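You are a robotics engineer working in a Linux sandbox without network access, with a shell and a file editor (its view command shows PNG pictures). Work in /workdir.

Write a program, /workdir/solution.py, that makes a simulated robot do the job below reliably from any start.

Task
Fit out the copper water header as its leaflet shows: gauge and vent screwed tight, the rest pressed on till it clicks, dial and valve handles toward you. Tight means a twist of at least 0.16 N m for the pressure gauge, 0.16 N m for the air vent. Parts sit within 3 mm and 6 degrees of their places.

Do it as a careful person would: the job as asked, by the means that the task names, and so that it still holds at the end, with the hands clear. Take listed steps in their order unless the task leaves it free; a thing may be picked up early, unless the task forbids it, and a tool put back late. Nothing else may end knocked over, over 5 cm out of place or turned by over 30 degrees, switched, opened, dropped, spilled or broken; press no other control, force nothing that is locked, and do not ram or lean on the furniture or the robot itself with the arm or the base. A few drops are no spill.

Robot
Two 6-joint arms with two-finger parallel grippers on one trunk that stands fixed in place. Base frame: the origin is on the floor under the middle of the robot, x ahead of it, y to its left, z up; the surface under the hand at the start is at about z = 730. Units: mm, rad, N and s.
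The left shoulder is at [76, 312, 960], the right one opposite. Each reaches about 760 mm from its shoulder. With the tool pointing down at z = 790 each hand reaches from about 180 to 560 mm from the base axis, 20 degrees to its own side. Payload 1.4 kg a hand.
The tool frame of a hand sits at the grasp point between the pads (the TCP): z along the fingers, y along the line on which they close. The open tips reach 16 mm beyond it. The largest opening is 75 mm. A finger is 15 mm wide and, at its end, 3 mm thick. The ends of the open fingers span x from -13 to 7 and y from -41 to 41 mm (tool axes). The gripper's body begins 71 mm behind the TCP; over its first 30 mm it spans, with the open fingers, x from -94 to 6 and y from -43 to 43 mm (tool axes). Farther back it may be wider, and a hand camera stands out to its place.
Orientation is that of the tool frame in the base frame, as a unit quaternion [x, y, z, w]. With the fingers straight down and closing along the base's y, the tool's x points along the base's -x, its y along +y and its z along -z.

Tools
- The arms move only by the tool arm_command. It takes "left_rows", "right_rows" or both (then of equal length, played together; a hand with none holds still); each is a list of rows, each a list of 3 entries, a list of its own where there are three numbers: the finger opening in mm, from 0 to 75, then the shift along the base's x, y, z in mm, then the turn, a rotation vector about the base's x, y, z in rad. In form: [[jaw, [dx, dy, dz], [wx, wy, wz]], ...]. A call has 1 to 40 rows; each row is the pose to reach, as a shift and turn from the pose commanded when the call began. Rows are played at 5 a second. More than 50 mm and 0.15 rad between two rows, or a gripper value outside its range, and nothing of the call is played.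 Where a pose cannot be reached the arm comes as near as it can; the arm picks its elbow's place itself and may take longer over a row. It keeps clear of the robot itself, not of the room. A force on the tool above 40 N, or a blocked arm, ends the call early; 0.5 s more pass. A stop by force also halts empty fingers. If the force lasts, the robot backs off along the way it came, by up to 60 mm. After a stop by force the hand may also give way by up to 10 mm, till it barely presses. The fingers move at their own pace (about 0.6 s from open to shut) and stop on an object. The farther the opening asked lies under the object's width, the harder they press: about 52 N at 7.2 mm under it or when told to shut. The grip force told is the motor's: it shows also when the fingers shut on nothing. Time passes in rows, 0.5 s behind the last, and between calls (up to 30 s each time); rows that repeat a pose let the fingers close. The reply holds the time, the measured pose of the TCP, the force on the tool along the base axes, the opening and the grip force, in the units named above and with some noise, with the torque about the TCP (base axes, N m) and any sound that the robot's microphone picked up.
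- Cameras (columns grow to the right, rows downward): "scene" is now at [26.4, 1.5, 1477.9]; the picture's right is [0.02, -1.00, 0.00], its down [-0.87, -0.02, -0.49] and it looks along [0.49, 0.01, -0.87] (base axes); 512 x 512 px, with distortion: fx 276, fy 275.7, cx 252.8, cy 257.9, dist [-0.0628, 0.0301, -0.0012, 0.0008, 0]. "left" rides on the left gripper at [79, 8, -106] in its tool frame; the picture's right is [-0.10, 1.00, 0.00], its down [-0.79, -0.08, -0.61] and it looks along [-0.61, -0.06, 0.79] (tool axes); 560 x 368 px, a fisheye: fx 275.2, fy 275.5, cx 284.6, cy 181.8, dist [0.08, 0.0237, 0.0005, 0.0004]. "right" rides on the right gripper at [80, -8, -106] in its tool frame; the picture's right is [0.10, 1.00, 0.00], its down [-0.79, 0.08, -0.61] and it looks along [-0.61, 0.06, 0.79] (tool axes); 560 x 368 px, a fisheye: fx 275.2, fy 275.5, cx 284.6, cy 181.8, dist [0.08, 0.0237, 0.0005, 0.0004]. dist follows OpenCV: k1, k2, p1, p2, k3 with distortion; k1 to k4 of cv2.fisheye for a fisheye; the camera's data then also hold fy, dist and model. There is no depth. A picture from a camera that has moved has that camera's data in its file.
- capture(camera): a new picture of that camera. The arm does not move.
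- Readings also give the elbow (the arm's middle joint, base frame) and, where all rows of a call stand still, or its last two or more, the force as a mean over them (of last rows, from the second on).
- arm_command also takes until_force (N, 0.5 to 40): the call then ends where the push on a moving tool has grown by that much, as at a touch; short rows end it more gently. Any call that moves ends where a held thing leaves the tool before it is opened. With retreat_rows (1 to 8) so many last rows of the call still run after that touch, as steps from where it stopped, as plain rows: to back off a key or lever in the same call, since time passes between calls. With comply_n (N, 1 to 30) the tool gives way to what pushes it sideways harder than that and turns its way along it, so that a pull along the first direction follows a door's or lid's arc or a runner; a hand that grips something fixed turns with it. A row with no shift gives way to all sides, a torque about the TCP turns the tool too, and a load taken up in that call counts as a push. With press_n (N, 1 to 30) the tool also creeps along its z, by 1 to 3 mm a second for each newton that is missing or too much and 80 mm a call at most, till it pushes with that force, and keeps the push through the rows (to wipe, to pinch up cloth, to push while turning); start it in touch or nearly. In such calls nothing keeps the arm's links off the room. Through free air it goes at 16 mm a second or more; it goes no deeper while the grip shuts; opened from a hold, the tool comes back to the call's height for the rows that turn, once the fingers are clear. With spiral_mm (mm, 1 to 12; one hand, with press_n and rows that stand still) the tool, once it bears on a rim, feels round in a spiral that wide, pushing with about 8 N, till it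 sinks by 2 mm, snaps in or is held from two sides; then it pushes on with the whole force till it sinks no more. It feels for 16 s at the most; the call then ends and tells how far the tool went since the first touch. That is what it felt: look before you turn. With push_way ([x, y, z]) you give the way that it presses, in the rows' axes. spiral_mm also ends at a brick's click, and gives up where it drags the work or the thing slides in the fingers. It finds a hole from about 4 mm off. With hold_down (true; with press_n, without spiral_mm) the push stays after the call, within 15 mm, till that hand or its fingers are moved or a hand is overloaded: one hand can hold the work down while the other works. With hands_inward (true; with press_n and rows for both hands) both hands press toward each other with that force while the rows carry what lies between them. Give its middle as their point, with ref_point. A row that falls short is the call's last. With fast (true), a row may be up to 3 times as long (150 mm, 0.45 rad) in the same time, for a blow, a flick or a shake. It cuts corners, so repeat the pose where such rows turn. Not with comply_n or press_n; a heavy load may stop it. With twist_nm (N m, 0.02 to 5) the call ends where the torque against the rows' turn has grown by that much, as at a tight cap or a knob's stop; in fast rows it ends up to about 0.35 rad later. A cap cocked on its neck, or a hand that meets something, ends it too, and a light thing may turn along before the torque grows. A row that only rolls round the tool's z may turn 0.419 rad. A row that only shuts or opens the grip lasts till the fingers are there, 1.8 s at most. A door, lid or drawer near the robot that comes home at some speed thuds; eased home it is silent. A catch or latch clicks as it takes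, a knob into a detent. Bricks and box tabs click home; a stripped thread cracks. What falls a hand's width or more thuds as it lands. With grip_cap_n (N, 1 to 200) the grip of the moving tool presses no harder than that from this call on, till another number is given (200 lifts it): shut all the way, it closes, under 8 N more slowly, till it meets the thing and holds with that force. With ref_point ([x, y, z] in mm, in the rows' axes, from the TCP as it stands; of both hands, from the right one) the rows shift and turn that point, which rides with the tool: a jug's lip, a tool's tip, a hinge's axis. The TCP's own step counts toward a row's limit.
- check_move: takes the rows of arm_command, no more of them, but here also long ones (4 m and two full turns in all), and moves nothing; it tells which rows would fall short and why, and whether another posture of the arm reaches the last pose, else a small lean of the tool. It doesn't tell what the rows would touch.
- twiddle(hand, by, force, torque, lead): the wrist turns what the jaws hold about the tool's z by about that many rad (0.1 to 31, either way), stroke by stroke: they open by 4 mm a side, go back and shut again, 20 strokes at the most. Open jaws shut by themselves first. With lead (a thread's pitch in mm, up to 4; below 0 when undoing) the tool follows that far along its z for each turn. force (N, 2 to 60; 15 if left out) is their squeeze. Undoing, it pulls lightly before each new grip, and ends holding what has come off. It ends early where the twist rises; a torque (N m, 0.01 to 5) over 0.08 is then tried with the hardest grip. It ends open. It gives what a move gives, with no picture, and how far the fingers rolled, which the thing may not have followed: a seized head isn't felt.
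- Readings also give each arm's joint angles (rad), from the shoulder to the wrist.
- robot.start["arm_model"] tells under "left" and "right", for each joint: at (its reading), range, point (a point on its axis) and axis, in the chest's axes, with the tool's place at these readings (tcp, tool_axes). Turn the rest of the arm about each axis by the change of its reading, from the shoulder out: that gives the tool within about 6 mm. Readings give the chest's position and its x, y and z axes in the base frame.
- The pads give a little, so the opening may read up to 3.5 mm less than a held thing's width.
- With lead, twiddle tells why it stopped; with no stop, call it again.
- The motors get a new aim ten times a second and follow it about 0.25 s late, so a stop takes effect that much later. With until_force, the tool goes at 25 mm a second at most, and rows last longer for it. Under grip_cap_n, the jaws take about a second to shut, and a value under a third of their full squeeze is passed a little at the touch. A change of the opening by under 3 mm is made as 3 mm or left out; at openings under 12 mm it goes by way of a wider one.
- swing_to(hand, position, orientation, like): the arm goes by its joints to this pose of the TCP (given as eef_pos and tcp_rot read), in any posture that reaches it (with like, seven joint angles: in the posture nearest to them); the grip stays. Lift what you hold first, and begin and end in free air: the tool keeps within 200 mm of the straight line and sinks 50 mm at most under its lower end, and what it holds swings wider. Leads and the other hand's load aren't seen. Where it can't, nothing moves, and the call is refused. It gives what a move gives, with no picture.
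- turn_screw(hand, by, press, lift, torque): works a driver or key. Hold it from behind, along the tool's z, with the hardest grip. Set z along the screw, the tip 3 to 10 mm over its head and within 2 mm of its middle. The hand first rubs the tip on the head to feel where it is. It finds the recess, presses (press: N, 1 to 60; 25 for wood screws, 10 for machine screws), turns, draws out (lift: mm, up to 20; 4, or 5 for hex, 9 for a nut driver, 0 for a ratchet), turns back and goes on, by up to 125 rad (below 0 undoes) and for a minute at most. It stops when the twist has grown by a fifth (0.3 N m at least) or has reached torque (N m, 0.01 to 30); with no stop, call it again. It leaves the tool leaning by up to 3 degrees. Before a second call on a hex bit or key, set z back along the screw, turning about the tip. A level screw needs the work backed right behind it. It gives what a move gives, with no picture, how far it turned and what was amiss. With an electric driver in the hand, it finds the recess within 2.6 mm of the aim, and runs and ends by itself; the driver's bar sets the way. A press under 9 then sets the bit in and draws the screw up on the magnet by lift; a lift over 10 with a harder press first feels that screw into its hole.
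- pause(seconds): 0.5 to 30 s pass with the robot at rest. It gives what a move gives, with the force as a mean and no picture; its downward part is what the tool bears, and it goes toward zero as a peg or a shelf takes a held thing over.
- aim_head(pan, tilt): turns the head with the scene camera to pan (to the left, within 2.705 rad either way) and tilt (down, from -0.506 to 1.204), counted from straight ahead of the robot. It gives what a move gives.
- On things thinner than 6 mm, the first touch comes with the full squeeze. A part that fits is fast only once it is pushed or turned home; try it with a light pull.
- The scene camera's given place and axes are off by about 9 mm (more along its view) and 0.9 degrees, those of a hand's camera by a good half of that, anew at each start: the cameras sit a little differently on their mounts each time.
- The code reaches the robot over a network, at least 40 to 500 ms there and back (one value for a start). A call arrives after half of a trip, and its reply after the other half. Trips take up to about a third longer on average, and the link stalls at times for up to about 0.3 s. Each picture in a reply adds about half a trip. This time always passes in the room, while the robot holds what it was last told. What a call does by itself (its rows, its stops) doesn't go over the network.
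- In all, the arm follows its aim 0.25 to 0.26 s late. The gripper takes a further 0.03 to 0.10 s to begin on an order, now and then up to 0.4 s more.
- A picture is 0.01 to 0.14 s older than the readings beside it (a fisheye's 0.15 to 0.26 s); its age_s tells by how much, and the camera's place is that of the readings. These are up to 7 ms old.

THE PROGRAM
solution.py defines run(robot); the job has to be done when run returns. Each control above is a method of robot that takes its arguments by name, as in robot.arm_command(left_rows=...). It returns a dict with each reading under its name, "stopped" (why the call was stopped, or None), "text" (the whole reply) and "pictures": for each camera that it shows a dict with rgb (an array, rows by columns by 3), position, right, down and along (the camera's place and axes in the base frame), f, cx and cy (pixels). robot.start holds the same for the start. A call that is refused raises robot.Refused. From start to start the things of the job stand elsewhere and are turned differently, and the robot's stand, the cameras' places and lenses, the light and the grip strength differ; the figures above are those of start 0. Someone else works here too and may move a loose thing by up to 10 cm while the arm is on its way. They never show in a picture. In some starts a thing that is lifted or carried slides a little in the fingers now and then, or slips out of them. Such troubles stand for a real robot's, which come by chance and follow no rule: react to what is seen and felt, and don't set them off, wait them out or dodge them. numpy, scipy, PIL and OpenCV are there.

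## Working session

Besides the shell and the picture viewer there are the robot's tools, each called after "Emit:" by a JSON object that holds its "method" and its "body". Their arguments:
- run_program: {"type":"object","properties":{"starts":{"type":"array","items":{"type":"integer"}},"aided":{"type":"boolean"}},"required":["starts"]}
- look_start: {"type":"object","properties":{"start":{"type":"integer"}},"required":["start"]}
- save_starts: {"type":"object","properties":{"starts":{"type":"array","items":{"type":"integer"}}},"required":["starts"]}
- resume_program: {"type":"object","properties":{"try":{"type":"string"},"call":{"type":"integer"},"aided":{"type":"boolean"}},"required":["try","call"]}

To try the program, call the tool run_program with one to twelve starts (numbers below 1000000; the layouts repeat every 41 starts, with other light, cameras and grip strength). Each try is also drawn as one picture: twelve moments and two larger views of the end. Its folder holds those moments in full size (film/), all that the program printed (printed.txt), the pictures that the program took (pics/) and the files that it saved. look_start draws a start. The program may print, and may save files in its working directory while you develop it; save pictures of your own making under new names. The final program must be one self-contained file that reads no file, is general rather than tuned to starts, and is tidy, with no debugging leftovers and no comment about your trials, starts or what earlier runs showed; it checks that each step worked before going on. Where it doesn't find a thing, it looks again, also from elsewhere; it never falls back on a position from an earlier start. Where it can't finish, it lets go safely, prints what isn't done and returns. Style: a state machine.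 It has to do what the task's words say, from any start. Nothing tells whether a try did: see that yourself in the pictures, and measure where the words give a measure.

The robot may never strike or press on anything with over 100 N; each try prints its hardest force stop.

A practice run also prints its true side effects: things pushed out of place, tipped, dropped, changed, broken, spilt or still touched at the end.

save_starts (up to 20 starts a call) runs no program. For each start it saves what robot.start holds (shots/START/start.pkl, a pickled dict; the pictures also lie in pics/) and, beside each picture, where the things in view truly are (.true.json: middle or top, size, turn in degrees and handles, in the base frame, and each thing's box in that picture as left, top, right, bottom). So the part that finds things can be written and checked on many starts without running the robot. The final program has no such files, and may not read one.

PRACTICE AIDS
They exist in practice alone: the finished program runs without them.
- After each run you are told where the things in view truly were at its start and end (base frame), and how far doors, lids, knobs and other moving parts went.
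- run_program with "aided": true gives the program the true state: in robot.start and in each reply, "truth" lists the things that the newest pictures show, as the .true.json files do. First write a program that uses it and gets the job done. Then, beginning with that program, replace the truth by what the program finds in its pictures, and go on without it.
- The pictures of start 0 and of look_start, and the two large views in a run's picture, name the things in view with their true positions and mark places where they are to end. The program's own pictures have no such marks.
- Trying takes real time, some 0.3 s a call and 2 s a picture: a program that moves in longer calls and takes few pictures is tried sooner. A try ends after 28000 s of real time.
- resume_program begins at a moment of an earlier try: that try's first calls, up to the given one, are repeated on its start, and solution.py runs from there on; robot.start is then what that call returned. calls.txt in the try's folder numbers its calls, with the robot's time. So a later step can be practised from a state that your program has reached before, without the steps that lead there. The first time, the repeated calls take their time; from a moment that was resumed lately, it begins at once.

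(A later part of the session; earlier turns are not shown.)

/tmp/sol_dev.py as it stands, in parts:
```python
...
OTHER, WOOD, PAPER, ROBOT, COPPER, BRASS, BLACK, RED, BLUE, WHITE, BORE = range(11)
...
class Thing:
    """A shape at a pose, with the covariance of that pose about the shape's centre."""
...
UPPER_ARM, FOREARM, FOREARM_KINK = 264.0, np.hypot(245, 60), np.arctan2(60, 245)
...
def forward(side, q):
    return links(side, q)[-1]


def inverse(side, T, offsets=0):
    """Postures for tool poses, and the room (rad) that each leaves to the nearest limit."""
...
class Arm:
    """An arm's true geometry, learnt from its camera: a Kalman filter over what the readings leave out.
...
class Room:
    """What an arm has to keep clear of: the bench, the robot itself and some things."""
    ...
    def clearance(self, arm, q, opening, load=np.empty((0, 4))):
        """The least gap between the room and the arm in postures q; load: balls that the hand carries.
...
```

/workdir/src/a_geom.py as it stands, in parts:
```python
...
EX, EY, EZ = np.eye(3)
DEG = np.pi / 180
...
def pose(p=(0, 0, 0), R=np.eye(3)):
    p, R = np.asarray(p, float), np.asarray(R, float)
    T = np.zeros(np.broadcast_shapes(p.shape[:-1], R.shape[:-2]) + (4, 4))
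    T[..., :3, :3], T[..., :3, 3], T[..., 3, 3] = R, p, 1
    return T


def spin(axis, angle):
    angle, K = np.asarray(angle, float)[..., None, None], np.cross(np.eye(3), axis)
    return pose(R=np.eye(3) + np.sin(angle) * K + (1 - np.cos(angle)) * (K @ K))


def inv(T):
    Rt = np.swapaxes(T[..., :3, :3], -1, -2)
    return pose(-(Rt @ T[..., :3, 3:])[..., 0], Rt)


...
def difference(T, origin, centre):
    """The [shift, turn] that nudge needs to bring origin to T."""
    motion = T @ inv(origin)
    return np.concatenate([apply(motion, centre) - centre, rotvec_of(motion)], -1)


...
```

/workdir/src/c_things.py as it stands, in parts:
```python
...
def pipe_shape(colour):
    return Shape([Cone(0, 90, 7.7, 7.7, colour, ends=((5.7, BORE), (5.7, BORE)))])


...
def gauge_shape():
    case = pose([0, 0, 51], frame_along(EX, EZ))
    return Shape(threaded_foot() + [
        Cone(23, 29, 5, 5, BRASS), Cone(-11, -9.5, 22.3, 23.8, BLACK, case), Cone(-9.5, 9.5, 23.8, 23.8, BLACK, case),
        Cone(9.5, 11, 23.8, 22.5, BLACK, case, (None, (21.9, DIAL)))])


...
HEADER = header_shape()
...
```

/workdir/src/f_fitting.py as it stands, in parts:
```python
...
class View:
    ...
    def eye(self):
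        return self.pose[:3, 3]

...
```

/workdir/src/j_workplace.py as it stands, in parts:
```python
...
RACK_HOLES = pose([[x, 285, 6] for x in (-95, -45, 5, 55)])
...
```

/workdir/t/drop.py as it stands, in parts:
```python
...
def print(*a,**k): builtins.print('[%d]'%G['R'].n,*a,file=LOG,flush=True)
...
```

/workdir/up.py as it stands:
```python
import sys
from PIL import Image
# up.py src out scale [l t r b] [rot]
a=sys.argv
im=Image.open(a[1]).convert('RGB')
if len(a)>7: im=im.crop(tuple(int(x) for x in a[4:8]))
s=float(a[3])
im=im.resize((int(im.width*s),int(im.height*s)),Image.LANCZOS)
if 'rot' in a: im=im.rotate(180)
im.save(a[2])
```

```bash
cd /workdir && cp old/final_s11.py solution.py && md5sum solution.py; ls runs/074*/pics; sed -n 1,94p src/g_kinematics.py
```

```text
2bd54c6986404e1175e309574d51ae73  solution.py
260_scene.json
260_scene.png
261_left.json
261_left.png
# --------------------------------------------------------------------------
# The arms: kinematics, their bulk, and paths that keep it clear of the room.
# --------------------------------------------------------------------------

SIGN = {"left": 1, "right": -1}
JOINT_LOW = np.array([-2.583, -1.536, 0.035, -1.536, 0.035, -2.059])
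JOINT_HIGH = np.array([3.019, 2.059, 3.054, 1.536, 3.107, 2.059])
UPPER_ARM, FOREARM, FOREARM_KINK = 264.0, np.hypot(245, 60), np.arctan2(60, 245)
WRIST_LINK, HAND_LENGTH, HAND_OFFSET = 74.0, 166.3, 44.0
STIFFNESS = np.array([380, 380, 250, 11, 11, 11]) * 1000.0  # N mm for each rad that a joint trails its aim
OPEN = 75.0
CAMERA = np.array([79.0, 0, -106])


def shoulder(side):
    return np.array([60.0, 300.0 * SIGN[side], 960.0])


def links(side, q, stand=np.eye(4)):
    """Frames of the six links and of the tool; q may hold many postures."""
    s, q = SIGN[side], np.asarray(q, float)
    base = stand @ pose(shoulder(side)) @ spin(EZ, -s * q[..., 0])
    upper = base @ pose([20, 0, 0]) @ spin(EY, q[..., 1])
    fore = upper @ pose([0, 0, UPPER_ARM]) @ spin(EY, q[..., 2] - np.pi / 2)
    wrist = fore @ pose([245, 0, 60]) @ spin(EY, q[..., 3])
    swivel = wrist @ pose([WRIST_LINK, 0, 0]) @ spin(EZ, s * (q[..., 4] - np.pi / 2))
    roll = swivel @ spin(EX, -s * q[..., 5])
    tool = roll @ pose([HAND_LENGTH, 0, -HAND_OFFSET], np.array([-EZ, EY, EX]).T)
    return base, upper, fore, wrist, swivel, roll, tool


def forward(side, q):
    return links(side, q)[-1]


def inverse(side, T, offsets=0):
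    """Postures for tool poses, and the room (rad) that each leaves to the nearest limit."""
    s = SIGN[side]
    x, y, z = T[..., :3, 0], T[..., :3, 1], T[..., :3, 2]
    w = T[..., :3, 3] - HAND_LENGTH * z - HAND_OFFSET * x - shoulder(side)
    azimuth = heading(w)
    cos, sin = np.cos(azimuth), np.sin(azimuth)
    pitch = np.arctan2(-z[..., 2], z[..., 0] * cos + z[..., 1] * sin)
    pitch = np.where(pitch < -2, pitch + 2 * np.pi, pitch)
    swivel = np.arcsin(np.clip(z[..., 1] * cos - z[..., 0] * sin, -1, 1))
    out = np.hypot(w[..., 0], w[..., 1]) - 20 - WRIST_LINK * np.cos(pitch)
    up = w[..., 2] + WRIST_LINK * np.sin(pitch)
    span = np.hypot(out, up)
    bend = np.arccos(np.clip((span ** 2 - UPPER_ARM ** 2 - FOREARM ** 2) / (2 * UPPER_ARM * FOREARM), -1, 1))
    lean = np.arctan2(out, up) - np.arctan2(FOREARM * np.sin(bend), UPPER_ARM + FOREARM * np.cos(bend))
    top = np.stack([np.sin(pitch) * cos, np.sin(pitch) * sin, np.cos(pitch)], -1)
    roll = np.arctan2((top * y).sum(-1), -(top * x).sum(-1))
    elbow = bend + FOREARM_KINK
    q = np.stack([-s * azimuth, lean, elbow, pitch - lean - elbow + np.pi / 2, np.pi / 2 + s * swivel, -s * roll], -1)
    q = q - offsets
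    room = np.minimum(q - JOINT_LOW, JOINT_HIGH - q).min(-1)
    room = np.minimum(room, (UPPER_ARM + FOREARM - span) / 150)
    return q, np.minimum(room, 1.25 - np.abs(swivel))


def lag(side, q, point, force, moment=(0, 0, 0)):
    """How far the joints are pushed off their aims by a force (N) and a moment (N m) at a point of the tool."""
    slopes = difference(forward(side, q + 1e-5 * np.eye(6)), forward(side, q), point) / 1e-5
    return slopes @ np.concatenate([force, 1000 * np.asarray(moment)]) / STIFFNESS


def tool_axes(azimuth, tilt, roll=0.0):
    """The fingers lean by tilt from straight down toward azimuth; with no roll the camera is underneath."""
    down = pose(R=np.diag([-1.0, 1, -1]))
    return spin(EZ, azimuth) @ spin(EY, -np.asarray(tilt)) @ down @ spin(EZ, roll)


class Arm:
    """An arm's true geometry, learnt from its camera: a Kalman filter over what the readings leave out.

    The errors are the shoulder's shift and turn, lasting joint offsets, and the joints' play."""

    LASTING = np.concatenate([[12, 12, 3], np.array([0.4, 0.6, 1.2, 0.5, 1.0, 1.2, 1.5, 1.3, 3.0]) * DEG])
    PLAY = np.array([0.16, 0.12, 0.2, 0.25, 0.2, 0.2]) * DEG

    def __init__(self, side):
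        self.side = side
        self.error, self.spread = np.zeros(18), np.diag(np.concatenate([self.LASTING, self.PLAY]) ** 2)

    def _base(self, error):
        return nudge(error[:3], error[3:6], shoulder(self.side))

    def frames(self, q, error=None):
        error = self.error if error is None else error
        return links(self.side, q + error[6:12] + error[12:], self._base(error))

    def tool(self, q):
        return self.frames(q)[-1]
```

```bash
cd /workdir && ./py up.py runs/074_start438/pics/260_scene.png v/b.png 3.5 60 170 360 360 && cat > t/cl.py <<'E'
from lib import *
q=np.array([0.358,1.431,0.379,0.909,0.789,-1.21]);H=pose([510,30,730]);arm=Arm('left')
print('bend',(q[2]-FOREARM_KINK)/DEG,'room',inverse('left',forward('left',q))[1])
g=Thing(gauge_shape(),H@pose([0,190,55])@spin(EZ,np.pi));pipes=[Thing(pipe_shape(RED),T) for T in H@RACK_HOLES]
for n,ts in (('gauge',[g]),('header',[Thing(HEADER,H)]),('pipes',pipes),('none',[])): print(n,Room(ts,H).clearance(arm,q,45))
J=difference(forward('left',q+1e-5*np.eye(6)),forward('left',q),forward('left',q)[:3,3])/1e-5;J[:,:3]/=1000
print('N per Nm of each joint',np.linalg.norm(np.linalg.inv(J)[:3],axis=0))
q2=q+[0,-.3,.6,-.3,0,0];J=difference(forward('left',q2+1e-5*np.eye(6)),forward('left',q2),forward('left',q2)[:3,3])/1e-5;J[:,:3]/=1000
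print('bent by 42 deg',np.linalg.norm(np.linalg.inv(J)[:3],axis=0))
E
./py t/cl.py; sed -n 130,291p src/h_grasps.py
```

```text
bend 7.954315323666962 room 0.00828381949395028
gauge 27.0
header 27.0
pipes 27.0
none 27.0
N per Nm of each joint [ 1.77 27.53 56.23 29.06  0.73  2.28]
bent by 42 deg [ 1.89  5.65 10.81  6.38  0.77  2.42]
    k = np.flatnonzero((T[:, 2, 2] < 0.2 + slack / 20) & (np.abs(T[:, 2, 1]) < 0.6) & (lowest > BENCH_Z + 23 - slack))
    (q, ok), (high, ok_high) = arm.solve(T[k]), arm.solve(raised(T[k], lift))
    ok = np.minimum(ok, ok_high) + slack / 100
    good = (ok > 0.025) & (np.abs(q - high).max(-1) < 1)
    k, q, high, ok = k[good], q[good], high[good], ok[good]
    for some in np.array_split(np.arange(len(k)), len(k) // 1500 + 1) if len(k) else ():
        gap = room.clearance(arm, q[some], jaw) + slack
        near = (gap > 0.5) & (T[k[some], 0, 3] < 400)
        gap[near] = np.minimum(gap[near], 10 * (body_gap(arm.side, high[some[near]], jaw) + slack))
        costs[k[some]] = np.where(gap > 0.5, 4 / (np.abs(gap) + 0.5) + 0.05 / ok[some], np.inf)
    return costs + 4 * np.abs(T[:, 2, 1])


def hold_costs(arm, room, kind, poses, grasps, jaws, lift=30, slack=0.0, skew=0.0):
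    """For the part at each pose and each grasp: the cost, and the tool's pose (a round part offers many)."""
    T = (poses[:, None] @ kind.twins)[:, :, None] @ grasps
    T, costs = skewed(T, skew, poses[0]) if skew else T, np.full(T.shape[:3], np.inf)
    for jaw in set(jaws):
        k = jaws == jaw
        some = T[:, :, k]
        costs[:, :, k] = tool_costs(arm, room, some.reshape(-1, 4, 4), jaw, lift, slack).reshape(some.shape[:3])
    best = costs.argmin(1)
    return costs.min(1), np.take_along_axis(T, best[:, None, :, None, None], 1)[:, 0]


def kind_costs(arm, room, kind, poses, chosen, lift=30, play=PLAY, skew=0.0):
    """hold_costs for some of the kind's own grasps, with their flaws."""
    jaws = np.array([jaw_for(width, play) for width in kind.widths[chosen]])
    costs, tools = hold_costs(arm, room, kind, poses, kind.grasps[chosen], jaws, lift, 0, skew)
    return costs + kind.flaws[chosen] + 2 * (play != PLAY) + 8 * abs(skew), tools


class Route:
    """The carries that bring a part to its place, by way of rests on the bench where need be.

    With no place to go to yet (an errand), the part has to be put down on a steady rest."""

    def __init__(self, arms, room, kind, place, spots, errand=False):
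        self.arms, self.room, self.kind, self.place, self.spots, self.errand = arms, room, kind, place, spots, errand
        rests = np.vstack([kind.turned(rest, 16) for rest in kind.rests if rest[2, 2] > -0.9])
        self.rests = (pose(spots)[:, None] @ rests).reshape(-1, 4, 4)
        upright = self.rests[:, 2, 2] > 0.9
        self.tolls = 1.5 + 1.0 * (kind.round & ~upright)
        self.shaky = upright & (kind.name not in ("valve", "cap"))
        self.table = {side: np.full((len(self.rests), len(kind.grasps)), np.nan, np.float32) for side in arms}
        awkward = np.where(kind.plain, kind.awkwardness(kind.grasps), np.inf)
        usable, self.finals, self.levels, self.tried = np.isfinite(awkward), {}, [], []
        for side, arm in arms.items():
            self.finals[side] = awkward.copy()
            self.finals[side][usable] += kind_costs(arm, room, kind, place[None], usable, kind.entry + 24)[0][0]

    def _costs(self, side, rows, columns):
        """The table of each rest's cost for each grasp, worked out as far as it is asked for."""
        rows, columns, table = np.flatnonzero(rows), np.flatnonzero(columns), self.table[side]
        unknown = np.isnan(table[np.ix_(rows, columns)])
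        rows, columns = rows[unknown.any(1)], columns[unknown.any(0)]
        count = min(len(rows), len(rows) * len(columns) * len(self.kind.twins) // 40000 + 1)
        for some in np.array_split(rows, count) if len(rows) else ():
            costs, _ = kind_costs(self.arms[side], self.room, self.kind, self.rests[some], columns)
            table[np.ix_(some, columns)] = costs
        return np.nan_to_num(table, nan=np.inf, posinf=np.inf)

    def _remaining(self, depth):
        """For each rest, the cost of going on from it with at most so many more put-downs."""
        while len(self.levels) <= depth:
            ahead = dict(self.finals)
            for side in self.arms if self.levels else ():
                onward = self._costs(side, np.isfinite(self.levels[-1]), self.kind.plain) + self.levels[-1][:, None]
                ahead[side] = np.minimum(ahead[side], onward.min(0))
            self.levels.append(self.tolls + np.min(
                [(self._costs(s, self.tolls > 0, np.isfinite(ahead[s])) + ahead[s]).min(1) for s in self.arms], 0))
        return np.where(self.errand & self.shaky, np.inf, self.levels[depth])

    def first(self, picks):
        """Given each arm's cost of each grasp: the best route's cost, and the arm and grasp that begin it."""
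        totals = {side: picks[side] + (np.inf if self.errand else self.finals[side]) for side in self.arms}
        for depth in range(3 if len(self.rests) else 0):
            if min(t.min() for t in totals.values()) < (5, 9, np.inf)[depth]:
                break
            left = self._remaining(depth)
            for side in self.arms:
                onward = self._costs(side, np.isfinite(left), np.isfinite(picks[side])) + left[:, None]
                totals[side] = np.minimum(totals[side], picks[side] + onward.min(0))
        side = min(totals, key=lambda s: totals[s].min())
        return totals[side].min(), side, totals[side].argmin()

    def goal(self, side, grasp, jaw, may_set_on):
        """Where the part, as it is held now, goes next: its pose there, and whether that is its place."""
        arm = self.arms[side]

        def costs_at(poses, lift=30):
            costs, tools = hold_costs(arm, self.room, self.kind, poses, grasp[None], np.array([jaw]), lift, 2)
            return costs[:, 0], tools[:, 0] @ inv(grasp)

        def balked(poses):
            """What it costs to come back to where the part couldn't be put down."""
            middles = apply(poses, self.kind.middle)
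            return sum(25 * (np.linalg.norm(middles - point, axis=1) < 45) for point in self.tried)

        options = []
        if may_set_on and not self.errand:
            costs, poses = costs_at(self.place[None], self.kind.entry + 24)
            options.append((costs[0] + self.kind.awkwardness(grasp[None])[0], poses[0], True))
        if len(self.rests) and (self.levels or not options or not np.isfinite(options[0][0])):
            costs, poses = costs_at(self.rests)
            onward = np.minimum(self._remaining(max(len(self.levels) - 1, 0)), 30 + 9 * self.shaky)
            costs = costs + balked(poses) + onward
            options.append((costs.min(), poses[costs.argmin()], False))
            # If it fits no rest, it is laid down as flat as the hand can bring it.
            T = tool_axes(*grid(circle(12), np.arange(-30, 91, 15) * DEG)) @ inv(grasp)
            T = pose(-apply(T, self.kind.middle) * [1, 1, 0]) @ T
            T = pose(np.outer(-apply(T, self.kind.shape.surface(4)[0])[..., 2].min(1), EZ)) @ T
            T = (pose(self.spots)[:, None] @ T).reshape(-1, 4, 4)
            height = apply(T, self.kind.middle)[:, 2] - BENCH_Z
            costs = tool_costs(arm, self.room, T @ grasp, jaw) + balked(T) + height + 40
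            options.append((costs.min(), T[costs.argmin()], False))
        cost, goal, final = min(options, key=lambda option: option[0], default=(np.inf, None, False))
        return (goal, final) if np.isfinite(cost) else (None, False)


def turning_tool(centre, azimuth, lean):
    """The tool with which a threaded part is turned, its pads at centre."""
    return pose(centre) @ tool_axes(azimuth, lean) @ pose([0, 0, -2])


def stroke_range(arm, room, centre, jaw):
    """The cost, the tool's lean and its first and last azimuth for the best clockwise strokes round an upright axis."""
    azimuths, best = heading(centre - shoulder(arm.side)) + np.arange(120, -121, -4) * DEG, (np.inf, 0, 0, 0)
    for lean in np.arange(0, 57, 7) * DEG:
        q, ok = arm.solve(turning_tool(centre, azimuths, lean))
        ok = np.minimum(ok, arm.solve(turning_tool(centre + 8 * EZ, azimuths, lean))[1])
        good = np.concatenate([[0], (ok > 0.06) & (room.clearance(arm, q, jaw) > 4), [0]])
        for first, end in np.flatnonzero(np.diff(good)).reshape(-1, 2):
            span = azimuths[first] - azimuths[end - 1]
            if span > 91 * DEG:
                wanted = (184 if span > 183 * DEG else 92) * DEG
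                middle = (azimuths[first] + azimuths[end - 1]) / 2
                cost = np.pi / wanted + 3 * lean - 0.3 * span
                best = min(best, (cost, lean, middle + wanted / 2, middle - wanted / 2))
    return best


def pushing_tools(point, tilts, rolls=(0,)):
    """Tool poses in which the lowest corner of the shut fingertips is at a point."""
    T = tool_axes(*grid(circle(36), tilts * DEG, rolls))
    return pose(point) @ T @ pose([1.5 - FINGER_FRONT, 0, -FINGER_TIP])


def pushing_costs(arm, room, tools, slack=0.0):
    """The shut fingers push best with a slight lean, so that their wedge stands upright."""
    return tool_costs(arm, room, tools, 0, 30, slack) + 3 * np.abs(tools[:, 2, 0] + 0.3)


def shoves(room, part):
    """The ways to push a part by an end or a flank that run it into nothing: the gain, the start and the travel."""
    points, middle = apply(part.pose, part.shape.surface(5)[0]), apply(part.pose, part.kind.middle)
    middle[2] = points[:, 2].min() + np.clip(middle[2] - points[:, 2].min() - 6, 4, 9)
    sides, slants = heading(part.pose[:3, 2]) + circle(4), np.arange(-32, 33, 16) * DEG
    for side, slant, length in zip(*grid(sides, slants, [28, 48])):
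        out, travel = turn(side * EZ) @ EX, turn((side + slant) * EZ) @ EX * -length
        shifts = np.outer(np.linspace(0, 1 - 9 / length, 5), travel)
        gaps = room.gaps(points + shifts[:, None], 0.0)
```

View /workdir/v/b.png

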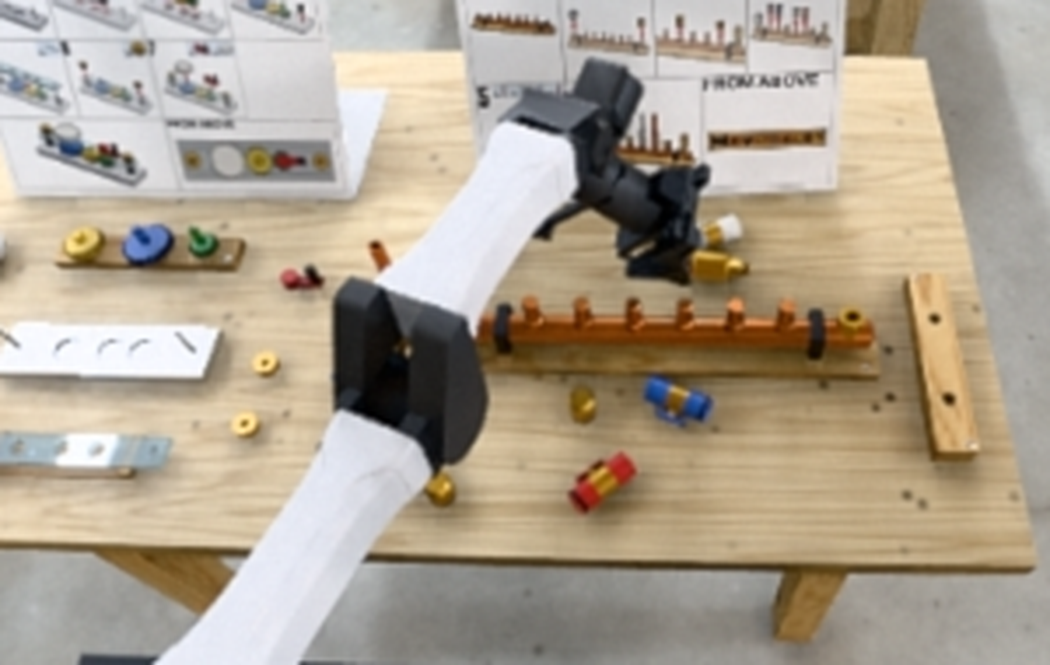

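```bash
cd /workdir && md5sum solution.py old/final_s11.py && wc -l solution.py && ls && ls -d */ | head -50
```

```text
2bd54c6986404e1175e309574d51ae73  solution.py
2bd54c6986404e1175e309574d51ae73  old/final_s11.py
3945 solution.py
__pycache__
amx.py
b1.pkl
b2.pkl
build.py
data
dev.py
e1.py
ed.py
exp.py
exp2.py
feas.py
fing.pkl
lab.py
lab2.py
lab2a.txt
lab2b.txt
lab2c.txt
lab2d.txt
lab2e.txt
lab2f.txt
lab2g.txt
leaf.pkl
lib.py
lv.py
m1.pkl
m2.pkl
m3.pkl
m4.pkl
mklab.py
mont.py
net1.pkl
net1m.pkl
net2.pkl
net3.pkl
net3a.pkl
net4.pkl
old
pics
pm.py
py
q.pkl
rec.py
runs
shots
sim0.txt
solution.py
src
start0
t
tr4.txt
tr_m1.txt
tr_m2.txt
tr_m3.txt
train.py
train1.txt
train2.py
train3.txt
train4.txt
up.py
v
yaw.pkl
__pycache__/
data/
old/
pics/
runs/
shots/
src/
start0/
t/
v/
```

Emit:
{"method": "run_program", "body": {"starts": [446,447,448,449,450,451,452,453,454,455,456,457], "aided": false}}

```text
start 446: the program ran to its end; ended at 2251 s after 1114 calls; force stops 0; side effects: none; picture: runs/075_start446/film.png
truly, at the start (base frame, mm): red valve middle [352.0, -78.0, 741.0], turned -80.0 degrees; red pipe middle [465.0, 215.0, 781.0], turned 90.0 degrees; blue valve middle [320.0, 274.0, 741.0], turned -108.0 degrees; blue pipe middle [365.0, 215.0, 781.0], turned 90.0 degrees; white valve middle [355.0, 4.0, 741.0], turned -13.0 degrees; white pipe middle [415.0, 215.0, 781.0], turned 90.0 degrees; orange valve middle [287.0, -315.0, 741.0], turned -172.0 degrees; orange pipe middle [515.0, 215.0, 781.0], turned 90.0 degrees; stop cap middle [539.0, -190.0, 745.0], turned 35.0 degrees; stop cap middle [275.0, -99.0, 745.0], turned 59.0 degrees; pressure gauge middle [349.0, -158.0, 741.0], turned 139.0 degrees; air vent middle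 [561.0, 2.0, 746.0], turned -154.0 degrees; thumb nut middle [355.0, 335.0, 737.0], turned 90.0 degrees; leaflet middle [680.0, -132.0, 863.0], turned -90.0 degrees; thumb nut middle [425.0, 335.0, 737.0], turned 90.0 degrees
truly, at the end (base frame, mm): red valve middle [455.0, 55.0, 822.0], turned -90.0 degrees; red pipe middle [459.0, 56.0, 877.0], turned 101.0 degrees; blue valve middle [455.0, 5.0, 822.0], turned -90.0 degrees; blue pipe middle [459.0, 5.0, 877.0], turned 11.0 degrees; white valve middle [455.0, -95.0, 822.0], turned -90.0 degrees; white pipe middle [460.0, -94.0, 877.0], turned 34.0 degrees; orange valve middle [455.0, -145.0, 822.0], turned -90.0 degrees; orange pipe middle [459.0, -144.0, 877.0], turned 113.0 degrees; stop cap middle [460.0, -195.0, 805.0], turned -7.0 degrees; stop cap middle [460.0, -45.0, 805.0], turned 48.0 degrees; pressure gauge middle [460.0, 120.0, 823.0], turned -90.0 degrees; air vent middle [460.0, -260.0, 821.0], turned -19.0 degrees; clear cover middle [320.0, 507.0, 746.0], turned -90.0 degrees
CARRY: the air vent sits otherwise in the fingers.
The header is fitted out.

start 447: the program ran to its end; ended at 1656 s after 792 calls; force stops 0; side effects: none; picture: runs/075_start447/film.png
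truly, at the start (base frame, mm): red valve middle [530.0, -52.0, 741.0], turned -158.0 degrees; red pipe middle [415.0, 215.0, 781.0], turned 90.0 degrees; blue valve middle [520.0, 91.0, 741.0], turned -133.0 degrees; blue pipe middle [315.0, 215.0, 781.0], turned 90.0 degrees; white valve middle [523.0, -269.0, 741.0], turned -153.0 degrees; white pipe middle [365.0, 215.0, 781.0], turned 90.0 degrees; orange valve middle [476.0, -28.0, 741.0], turned -1.0 degrees; orange pipe middle [465.0, 215.0, 781.0], turned 90.0 degrees; stop cap middle [523.0, 29.0, 745.0], turned -108.0 degrees; stop cap middle [236.0, -249.0, 745.0], turned 2.0 degrees; pressure gauge middle [522.0, -127.0, 741.0], turned -110.0 degrees; air vent middle [530.0, -203.0, 746.0], turned 153.0 degrees; thumb nut middle [305.0, 335.0, 737.0], turned 90.0 degrees; thumb nut middle [375.0, 335.0, 737.0], turned 90.0 degrees; leaflet middle [693.0, -158.0, 863.0], turned -88.0 degrees; red crank middle [485.0, 328.0, 745.0], turned -90.0 degrees
truly, at the end (base frame, mm): red valve middle [405.0, 55.0, 822.0], turned -90.0 degrees; red pipe middle [410.0, 55.0, 877.0], turned -11.0 degrees; blue valve middle [405.0, 5.0, 822.0], turned -89.0 degrees; blue pipe middle [409.0, 5.0, 877.0], turned 67.0 degrees; white valve middle [405.0, -95.0, 822.0], turned -90.0 degrees; white pipe middle [410.0, -95.0, 877.0], turned 23.0 degrees; orange valve middle [405.0, -145.0, 822.0], turned -90.0 degrees; orange pipe middle [410.0, -144.0, 877.0], turned 124.0 degrees; stop cap middle [410.0, -195.0, 805.0], turned 163.0 degrees; stop cap middle [410.0, -45.0, 805.0], turned 117.0 degrees; pressure gauge middle [410.0, 120.0, 823.0], turned -89.0 degrees; air vent middle [410.0, -260.0, 821.0], turned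 -170.0 degrees; clear cover middle [270.0, 508.0, 746.0], turned -90.0 degrees; thumb nut middle [305.0, 335.0, 737.0], turned 90.0 degrees; turntable base middle [385.0, 508.0, 758.0], turned -90.0 degrees
CARRY: the white valve slipped out of the fingers.
The header is fitted out.

start 448: the program ran to its end; ended at 1545 s after 873 calls; force stops 1, the hardest at 40 N; side effects: none; picture: runs/075_start448/film.png
truly, at the start (base frame, mm): red valve middle [406.0, -34.0, 741.0], turned 74.0 degrees; red pipe middle [515.0, 165.0, 781.0], turned 90.0 degrees; blue valve middle [528.0, 226.0, 741.0], turned 125.0 degrees; blue pipe middle [415.0, 165.0, 781.0], turned 90.0 degrees; white valve middle [589.0, -47.0, 741.0], turned 29.0 degrees; white pipe middle [465.0, 165.0, 781.0], turned 90.0 degrees; orange valve middle [341.0, 75.0, 741.0], turned 147.0 degrees; orange pipe middle [565.0, 165.0, 781.0], turned 90.0 degrees; stop cap middle [648.0, 138.0, 745.0], turned 20.0 degrees; stop cap middle [332.0, -71.0, 745.0], turned -65.0 degrees; pressure gauge middle [458.0, -328.0, 746.0], turned 35.0 degrees; air vent middle [390.0, -318.0, 746.0], turned -87.0 degrees; clear cover middle [370.0, 457.0, 746.0], turned -90.0 degrees; thumb nut middle [405.0, 285.0, 737.0], turned 90.0 degrees; turntable base middle [485.0, 457.0, 758.0], turned -90.0 degrees; thumb nut middle [475.0, 285.0, 737.0], turned 90.0 degrees
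truly, at the end (base frame, mm): red valve middle [505.0, 5.0, 822.0], turned -89.0 degrees; red pipe middle [509.0, 5.0, 877.0], turned 34.0 degrees; blue valve middle [505.0, -45.0, 822.0], turned -90.0 degrees; blue pipe middle [510.0, -45.0, 877.0], turned 112.0 degrees; white valve middle [505.0, -145.0, 822.0], turned -90.0 degrees; white pipe middle [511.0, -145.0, 877.0], turned 23.0 degrees; orange valve middle [505.0, -195.0, 822.0], turned -90.0 degrees; orange pipe middle [510.0, -195.0, 877.0], turned 12.0 degrees; stop cap middle [510.0, -95.0, 805.0], turned 14.0 degrees; stop cap middle [510.0, -245.0, 805.0], turned -141.0 degrees; pressure gauge middle [510.0, 70.0, 823.0], turned -90.0 degrees; air vent middle [510.0, -310.0, 821.0], turned 135.0 degrees; clear cover middle [370.0, 457.0, 746.0], turned -90.0 degrees
SCREW: the left hand was stopped.
PICK: the fingers didn't get the white valve.
PICK: the white valve isn't where it was.
The header is fitted out.

start 449: the program ran to its end; ended at 1405 s after 842 calls; force stops 0; side effects: none; picture: runs/075_start449/film.png
truly, at the start (base frame, mm): red valve middle [400.0, -51.0, 741.0], turned -4.0 degrees; red pipe middle [465.0, 315.0, 781.0], turned 90.0 degrees; blue valve middle [281.0, 285.0, 741.0], turned -137.0 degrees; blue pipe middle [365.0, 315.0, 781.0], turned 90.0 degrees; white valve middle [518.0, -206.0, 741.0], turned -42.0 degrees; white pipe middle [415.0, 315.0, 781.0], turned 90.0 degrees; orange valve middle [338.0, 389.0, 741.0], turned 97.0 degrees; orange pipe middle [515.0, 315.0, 781.0], turned 90.0 degrees; stop cap middle [594.0, 280.0, 745.0], turned 40.0 degrees; stop cap middle [370.0, 84.0, 745.0], turned -157.0 degrees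; pressure gauge middle [566.0, -15.0, 741.0], turned 97.0 degrees; air vent middle [298.0, -222.0, 746.0], turned -106.0 degrees; clear cover middle [320.0, 607.0, 746.0], turned -90.0 degrees; thumb nut middle [355.0, 435.0, 737.0], turned 90.0 degrees; thumb nut middle [425.0, 435.0, 737.0], turned 90.0 degrees; turntable base middle [435.0, 607.0, 758.0], turned -90.0 degrees
truly, at the end (base frame, mm): red valve middle [455.0, 155.0, 822.0], turned -90.0 degrees; red pipe middle [459.0, 155.0, 877.0], turned -1.0 degrees; blue valve middle [455.0, 105.0, 822.0], turned -89.0 degrees; blue pipe middle [459.0, 105.0, 877.0], turned 56.0 degrees; white valve middle [455.0, 5.0, 822.0], turned -89.0 degrees; white pipe middle [460.0, 5.0, 877.0], turned 24.0 degrees; orange valve middle [455.0, -45.0, 822.0], turned -89.0 degrees; orange pipe middle [460.0, -45.0, 877.0], turned 35.0 degrees; stop cap middle [460.0, 55.0, 805.0], turned -46.0 degrees; stop cap middle [460.0, -95.0, 805.0], turned 119.0 degrees; pressure gauge middle [460.0, 220.0, 823.0], turned -89.0 degrees; air vent middle [460.0, -160.0, 821.0], turned -123.0 degrees; clear cover middle [320.0, 607.0, 746.0], turned -90.0 degrees; thumb nut middle [355.0, 435.0, 737.0], turned 90.0 degrees
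The header is fitted out.

start 450: the program ran to its end; ended at 1544 s after 879 calls; force stops 0; side effects: none; picture: runs/075_start450/film.png
truly, at the start (base frame, mm): red valve middle [321.0, 154.0, 741.0], turned 85.0 degrees; red pipe middle [515.0, 265.0, 781.0], turned 90.0 degrees; blue valve middle [358.0, -138.0, 741.0], turned 64.0 degrees; blue pipe middle [415.0, 265.0, 781.0], turned 90.0 degrees; white valve middle [618.0, 88.0, 741.0], turned -127.0 degrees; white pipe middle [465.0, 265.0, 781.0], turned 90.0 degrees; orange valve middle [615.0, -38.0, 741.0], turned -39.0 degrees; orange pipe middle [565.0, 265.0, 781.0], turned 90.0 degrees; stop cap middle [628.0, 261.0, 745.0], turned -73.0 degrees; stop cap middle [342.0, -291.0, 745.0], turned 132.0 degrees; pressure gauge middle [462.0, -210.0, 749.0], turned -7.0 degrees; air vent middle [585.0, -347.0, 746.0], turned -169.0 degrees; clear cover middle [370.0, 557.0, 746.0], turned -90.0 degrees; thumb nut middle [405.0, 385.0, 737.0], turned 90.0 degrees; thumb nut middle [475.0, 385.0, 737.0], turned 90.0 degrees; turntable base middle [485.0, 557.0, 758.0], turned -90.0 degrees
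truly, at the end (base frame, mm): red valve middle [505.0, 105.0, 822.0], turned -89.0 degrees; red pipe middle [509.0, 106.0, 877.0], turned 22.0 degrees; blue valve middle [505.0, 55.0, 822.0], turned -89.0 degrees; blue pipe middle [509.0, 55.0, 877.0], turned 56.0 degrees; white valve middle [505.0, -45.0, 822.0], turned -88.0 degrees; white pipe middle [510.0, -45.0, 877.0], turned 46.0 degrees; orange valve middle [505.0, -95.0, 822.0], turned -90.0 degrees; orange pipe middle [510.0, -95.0, 877.0], turned 112.0 degrees; stop cap middle [510.0, -145.0, 805.0], turned 177.0 degrees; stop cap middle [510.0, 5.0, 805.0], turned 154.0 degrees; pressure gauge middle [510.0, 170.0, 823.0], turned -90.0 degrees; air vent middle [510.0, -210.0, 821.0], turned -164.0 degrees; clear cover middle [370.0, 557.0, 746.0], turned -90.0 degrees
The header is fitted out.

start 451: the program ran to its end; ended at 1611 s after 904 calls; force stops 0; side effects: none; picture: runs/075_start451/film.png
truly, at the start (base frame, mm): red valve middle [587.0, 55.0, 741.0], turned -91.0 degrees; red pipe middle [515.0, 265.0, 781.0], turned 90.0 degrees; blue valve middle [604.0, -237.0, 741.0], turned -159.0 degrees; blue pipe middle [415.0, 265.0, 781.0], turned 90.0 degrees; white valve middle [597.0, -128.0, 741.0], turned -172.0 degrees; white pipe middle [465.0, 265.0, 781.0], turned 90.0 degrees; orange valve middle [587.0, 157.0, 741.0], turned -24.0 degrees; orange pipe middle [565.0, 265.0, 781.0], turned 90.0 degrees; stop cap middle [602.0, -58.0, 745.0], turned -147.0 degrees; stop cap middle [432.0, -202.0, 745.0], turned -142.0 degrees; pressure gauge middle [451.0, 19.0, 746.0], turned 155.0 degrees; air vent middle [431.0, -34.0, 746.0], turned 1.0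 degrees; thumb nut middle [405.0, 385.0, 737.0], turned 90.0 degrees; thumb nut middle [475.0, 385.0, 737.0], turned 90.0 degrees; red crank middle [585.0, 378.0, 745.0], turned -90.0 degrees; clear cover middle [370.0, 558.0, 746.0], turned -90.0 degrees
truly, at the end (base frame, mm): red valve middle [505.0, 105.0, 822.0], turned -90.0 degrees; red pipe middle [509.0, 106.0, 877.0], turned 45.0 degrees; blue valve middle [505.0, 55.0, 822.0], turned -90.0 degrees; blue pipe middle [509.0, 56.0, 877.0], turned 67.0 degrees; white valve middle [505.0, -45.0, 822.0], turned -91.0 degrees; white pipe middle [509.0, -44.0, 877.0], turned 46.0 degrees; orange valve middle [505.0, -95.0, 822.0], turned -90.0 degrees; orange pipe middle [510.0, -95.0, 877.0], turned 112.0 degrees; stop cap middle [510.0, -145.0, 805.0], turned -137.0 degrees; stop cap middle [510.0, 5.0, 805.0], turned -105.0 degrees; pressure gauge middle [510.0, 170.0, 823.0], turned -90.0 degrees; air vent middle [510.0, -210.0, 821.0], turned -168.0 degrees; clear cover middle [370.0, 558.0, 746.0], turned -90.0 degrees
CARRY: the pressure gauge slipped out of the fingers.
PICK: the white valve isn't where it was.
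CARRY: the white valve slipped out of the fingers.
PICK: the white valve isn't where it was.
The header is fitted out.

start 452: the program ran to its end; ended at 1545 s after 848 calls; force stops 0; side effects: none; picture: runs/075_start452/film.png
truly, at the start (base frame, mm): red valve middle [395.0, 143.0, 741.0], turned -44.0 degrees; red pipe middle [565.0, 165.0, 781.0], turned 90.0 degrees; blue valve middle [653.0, -122.0, 741.0], turned 4.0 degrees; blue pipe middle [465.0, 165.0, 781.0], turned 90.0 degrees; white valve middle [401.0, -183.0, 741.0], turned 163.0 degrees; white pipe middle [515.0, 165.0, 781.0], turned 90.0 degrees; orange valve middle [386.0, 19.0, 741.0], turned -179.0 degrees; orange pipe middle [615.0, 165.0, 781.0], turned 90.0 degrees; stop cap middle [390.0, -111.0, 745.0], turned -4.0 degrees; stop cap middle [517.0, -443.0, 745.0], turned 35.0 degrees; pressure gauge middle [630.0, -182.0, 749.0], turned -86.0 degrees; air vent middle [486.0, -112.0, 746.0], turned -88.0 degrees; clear cover middle [420.0, 457.0, 746.0], turned -90.0 degrees; thumb nut middle [455.0, 285.0, 737.0], turned 90.0 degrees; turntable base middle [535.0, 457.0, 758.0], turned -90.0 degrees; thumb nut middle [525.0, 285.0, 737.0], turned 90.0 degrees
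truly, at the end (base frame, mm): red valve middle [555.0, 5.0, 822.0], turned -90.0 degrees; red pipe middle [560.0, 5.0, 877.0], turned 90.0 degrees; blue valve middle [555.0, -45.0, 822.0], turned -91.0 degrees; blue pipe middle [559.0, -45.0, 877.0], turned 67.0 degrees; white valve middle [555.0, -145.0, 822.0], turned -90.0 degrees; white pipe middle [561.0, -145.0, 877.0], turned 34.0 degrees; orange valve middle [555.0, -195.0, 822.0], turned -90.0 degrees; orange pipe middle [559.0, -195.0, 877.0], turned 112.0 degrees; stop cap middle [560.0, -245.0, 805.0], turned -44.0 degrees; stop cap middle [560.0, -95.0, 805.0], turned 145.0 degrees; pressure gauge middle [560.0, 70.0, 823.0], turned -90.0 degrees; air vent middle [560.0, -310.0, 821.0], turned 157.0 degrees
The header is fitted out.

start 453: the program ran to its end; ended at 1798 s after 849 calls; force stops 0; side effects: none; picture: runs/075_start453/film.png
truly, at the start (base frame, mm): red valve middle [456.0, -240.0, 741.0], turned -32.0 degrees; red pipe middle [365.0, 165.0, 781.0], turned 90.0 degrees; blue valve middle [201.0, 108.0, 741.0], turned -133.0 degrees; blue pipe middle [265.0, 165.0, 781.0], turned 90.0 degrees; white valve middle [342.0, -452.0, 741.0], turned -92.0 degrees; white pipe middle [315.0, 165.0, 781.0], turned 90.0 degrees; orange valve middle [417.0, -146.0, 743.0], turned 165.0 degrees; orange pipe middle [415.0, 165.0, 781.0], turned 90.0 degrees; stop cap middle [478.0, 151.0, 745.0], turned 162.0 degrees; stop cap middle [316.0, -364.0, 745.0], turned 3.0 degrees; pressure gauge middle [312.0, -284.0, 749.0], turned -11.0 degrees; air vent middle [458.0, -301.0, 746.0], turned -145.0 degrees; thumb nut middle [255.0, 285.0, 737.0], turned 90.0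 degrees; thumb nut middle [325.0, 285.0, 737.0], turned 90.0 degrees; red crank middle [435.0, 278.0, 745.0], turned -90.0 degrees; leaflet middle [652.0, -32.0, 863.0], turned -80.0 degrees
truly, at the end (base frame, mm): red valve middle [355.0, 6.0, 822.0], turned -90.0 degrees; red pipe middle [359.0, 7.0, 877.0], turned 0.0 degrees; blue valve middle [355.0, -45.0, 822.0], turned -90.0 degrees; blue pipe middle [360.0, -45.0, 877.0], turned 56.0 degrees; white valve middle [355.0, -145.0, 822.0], turned -90.0 degrees; white pipe middle [360.0, -145.0, 877.0], turned 101.0 degrees; orange valve middle [355.0, -195.0, 822.0], turned -90.0 degrees; orange pipe middle [360.0, -195.0, 877.0], turned 124.0 degrees; stop cap middle [360.0, -245.0, 805.0], turned -151.0 degrees; stop cap middle [360.0, -95.0, 805.0], turned 129.0 degrees; pressure gauge middle [360.0, 70.0, 823.0], turned -90.0 degrees; air vent middle [360.0, -310.0, 821.0], turned -145.0 degrees; clear cover middle [220.0, 458.0, 746.0], turned -90.0 degrees; turntable base middle [335.0, 458.0, 758.0], turned -90.0 degrees; thumb nut middle [255.0, 285.0, 737.0], turned 90.0 degrees
The header is fitted out.

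start 454: the program ran to its end; ended at 1829 s after 943 calls; force stops 0; side effects: none; picture: runs/075_start454/film.png
truly, at the start (base frame, mm): red valve middle [533.0, -307.0, 741.0], turned -49.0 degrees; red pipe middle [465.0, 215.0, 781.0], turned 90.0 degrees; blue valve middle [325.0, -20.0, 741.0], turned -159.0 degrees; blue pipe middle [365.0, 215.0, 781.0], turned 90.0 degrees; white valve middle [580.0, -339.0, 741.0], turned 16.0 degrees; white pipe middle [415.0, 215.0, 781.0], turned 90.0 degrees; orange valve middle [339.0, -118.0, 741.0], turned 1.0 degrees; orange pipe middle [515.0, 215.0, 781.0], turned 90.0 degrees; stop cap middle [396.0, -161.0, 745.0], turned 52.0 degrees; stop cap middle [543.0, -105.0, 745.0], turned -99.0 degrees; pressure gauge middle [596.0, -287.0, 741.0], turned -113.0 degrees; air vent middle [421.0, -314.0, 746.0], turned -84.0 degrees; thumb nut middle [355.0, 335.0, 737.0], turned 90.0 degrees; thumb nut middle [425.0, 335.0, 737.0], turned 90.0 degrees; red crank middle [535.0, 328.0, 745.0], turned -90.0 degrees
truly, at the end (base frame, mm): red valve middle [455.0, 55.0, 822.0], turned -89.0 degrees; red pipe middle [459.0, 56.0, 877.0], turned 12.0 degrees; blue valve middle [455.0, 5.0, 822.0], turned -90.0 degrees; blue pipe middle [460.0, 5.0, 877.0], turned 57.0 degrees; white valve middle [455.0, -95.0, 822.0], turned -90.0 degrees; white pipe middle [460.0, -95.0, 877.0], turned 34.0 degrees; orange valve middle [455.0, -145.0, 822.0], turned -90.0 degrees; orange pipe middle [461.0, -146.0, 877.0], turned 135.0 degrees; stop cap middle [460.0, -195.0, 805.0], turned 58.0 degrees; stop cap middle [460.0, -45.0, 805.0], turned -64.0 degrees; pressure gauge middle [460.0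, 120.0, 823.0], turned -90.0 degrees; air vent middle [460.0, -260.0, 821.0], turned -102.0 degrees; clear cover middle [320.0, 508.0, 746.0], turned -90.0 degrees
PICK: the pressure gauge slipped out of the fingers.
SCREW: the pressure gauge isn't where it was.
CARRY: the red valve slipped out of the fingers.
The header is fitted out.

start 455: the program ran to its end; ended at 1482 s after 867 calls; force stops 0; side effects: none; picture: runs/075_start455/film.png
truly, at the start (base frame, mm): red valve middle [501.0, 136.0, 741.0], turned -26.0 degrees; red pipe middle [565.0, 315.0, 781.0], turned 90.0 degrees; blue valve middle [453.0, 223.0, 741.0], turned -179.0 degrees; blue pipe middle [465.0, 315.0, 781.0], turned 90.0 degrees; white valve middle [378.0, -216.0, 741.0], turned 153.0 degrees; white pipe middle [515.0, 315.0, 781.0], turned 90.0 degrees; orange valve middle [419.0, -12.0, 741.0], turned 90.0 degrees; orange pipe middle [615.0, 315.0, 781.0], turned 90.0 degrees; stop cap middle [421.0, 135.0, 745.0], turned -43.0 degrees; stop cap middle [679.0, 100.0, 745.0], turned 155.0 degrees; pressure gauge middle [453.0, -204.0, 741.0], turned 77.0 degrees; air vent middle [473.0, -65.0, 746.0], turned 57.0 degrees; clear cover middle [420.0, 608.0, 746.0], turned -90.0 degrees; thumb nut middle [455.0, 435.0, 737.0], turned 90.0 degrees; thumb nut middle [525.0, 435.0, 737.0], turned 90.0 degrees; turntable base middle [535.0, 608.0, 758.0], turned -90.0 degrees
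truly, at the end (base frame, mm): red valve middle [555.0, 155.0, 822.0], turned -89.0 degrees; red pipe middle [560.0, 155.0, 877.0], turned 34.0 degrees; blue valve middle [555.0, 105.0, 822.0], turned -89.0 degrees; blue pipe middle [559.0, 106.0, 877.0], turned 79.0 degrees; white valve middle [555.0, 5.0, 822.0], turned -89.0 degrees; white pipe middle [559.0, 6.0, 877.0], turned 57.0 degrees; orange valve middle [555.0, -45.0, 822.0], turned -90.0 degrees; orange pipe middle [559.0, -45.0, 877.0], turned 34.0 degrees; stop cap middle [560.0, -95.0, 805.0], turned -94.0 degrees; stop cap middle [560.0, 55.0, 805.0], turned 157.0 degrees; pressure gauge middle [560.0, 220.0, 823.0], turned -89.0 degrees; air vent middle [560.0, -160.0, 821.0], turned 173.0 degrees
The header is fitted out.

start 456: the program ran to its end; ended at 1670 s after 832 calls; force stops 0; side effects: none; picture: runs/075_start456/film.png
truly, at the start (base frame, mm): red valve middle [539.0, -209.0, 741.0], turned -147.0 degrees; red pipe middle [465.0, 315.0, 781.0], turned 90.0 degrees; blue valve middle [403.0, 92.0, 742.0], turned 13.0 degrees; blue pipe middle [365.0, 315.0, 781.0], turned 90.0 degrees; white valve middle [596.0, -29.0, 741.0], turned -9.0 degrees; white pipe middle [415.0, 315.0, 781.0], turned 90.0 degrees; orange valve middle [402.0, 270.0, 743.0], turned -102.0 degrees; orange pipe middle [515.0, 315.0, 781.0], turned 90.0 degrees; stop cap middle [562.0, 51.0, 745.0], turned -86.0 degrees; stop cap middle [293.0, -257.0, 745.0], turned -178.0 degrees; pressure gauge middle [400.0, -202.0, 741.0], turned -107.0 degrees; air vent middle [501.0, -300.0, 746.0], turned -16.0 degrees; thumb nut middle [355.0, 435.0, 737.0], turned 90.0 degrees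; thumb nut middle [425.0, 435.0, 737.0], turned 90.0 degrees; red crank middle [535.0, 428.0, 745.0], turned -90.0 degrees
truly, at the end (base frame, mm): red valve middle [455.0, 155.0, 822.0], turned -89.0 degrees; red pipe middle [459.0, 156.0, 877.0], turned 11.0 degrees; blue valve middle [455.0, 105.0, 822.0], turned -90.0 degrees; blue pipe middle [459.0, 105.0, 877.0], turned 79.0 degrees; white valve middle [455.0, 5.0, 822.0], turned -89.0 degrees; white pipe middle [459.0, 5.0, 877.0], turned 23.0 degrees; orange valve middle [455.0, -45.0, 822.0], turned -90.0 degrees; orange pipe middle [460.0, -45.0, 877.0], turned 45.0 degrees; stop cap middle [460.0, -95.0, 805.0], turned -51.0 degrees; stop cap middle [460.0, 55.0, 805.0], turned -74.0 degrees; pressure gauge middle [460.0, 220.0, 823.0], turned -90.0 degrees; air vent middle [460.0, -160.0, 821.0], turned -130.0 degrees; clear cover middle [320.0, 608.0, 746.0], turned -90.0 degrees; thumb nut middle [355.0, 435.0, 737.0], turned 90.0 degrees
PICK: the left hand met something.
The header is fitted out.

start 457: the program ran to its end; ended at 1584 s after 842 calls; force stops 0; side effects: none; picture: runs/075_start457/film.png
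truly, at the start (base frame, mm): red valve middle [334.0, -334.0, 741.0], turned 151.0 degrees; red pipe middle [515.0, 215.0, 781.0], turned 90.0 degrees; blue valve middle [685.0, 228.0, 741.0], turned -179.0 degrees; blue pipe middle [415.0, 215.0, 781.0], turned 90.0 degrees; white valve middle [364.0, 140.0, 741.0], turned 142.0 degrees; white pipe middle [465.0, 215.0, 781.0], turned 90.0 degrees; orange valve middle [440.0, 79.0, 741.0], turned 161.0 degrees; orange pipe middle [565.0, 215.0, 781.0], turned 90.0 degrees; stop cap middle [418.0, -60.0, 745.0], turned -16.0 degrees; stop cap middle [330.0, -233.0, 745.0], turned 98.0 degrees; pressure gauge middle [564.0, -131.0, 747.0], turned -16.0 degrees; air vent middle [443.0, -134.0, 746.0], turned 60.0 degrees; clear cover middle [370.0, 507.0, 746.0], turned -90.0 degrees; thumb nut middle [405.0, 335.0, 737.0], turned 90.0 degrees; turntable base middle [485.0, 507.0, 758.0], turned -90.0 degrees; thumb nut middle [475.0, 335.0, 737.0], turned 90.0 degrees
truly, at the end (base frame, mm): red valve middle [505.0, 55.0, 822.0], turned -89.0 degrees; red pipe middle [509.0, 56.0, 877.0], turned 56.0 degrees; blue valve middle [505.0, 5.0, 822.0], turned -89.0 degrees; blue pipe middle [510.0, 5.0, 877.0], turned 102.0 degrees; white valve middle [505.0, -95.0, 822.0], turned -91.0 degrees; white pipe middle [510.0, -95.0, 877.0], turned 45.0 degrees; orange valve middle [505.0, -145.0, 822.0], turned -90.0 degrees; orange pipe middle [510.0, -145.0, 877.0], turned 112.0 degrees; stop cap middle [510.0, -195.0, 805.0], turned -47.0 degrees; stop cap middle [510.0, -45.0, 805.0], turned 134.0 degrees; pressure gauge middle [510.0, 120.0, 823.0], turned -89.0 degrees; air vent middle [510.0, -260.0, 821.0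], turned 123.0 degrees; clear cover middle [370.0, 507.0, 746.0], turned -90.0 degrees
The header is fitted out.
```

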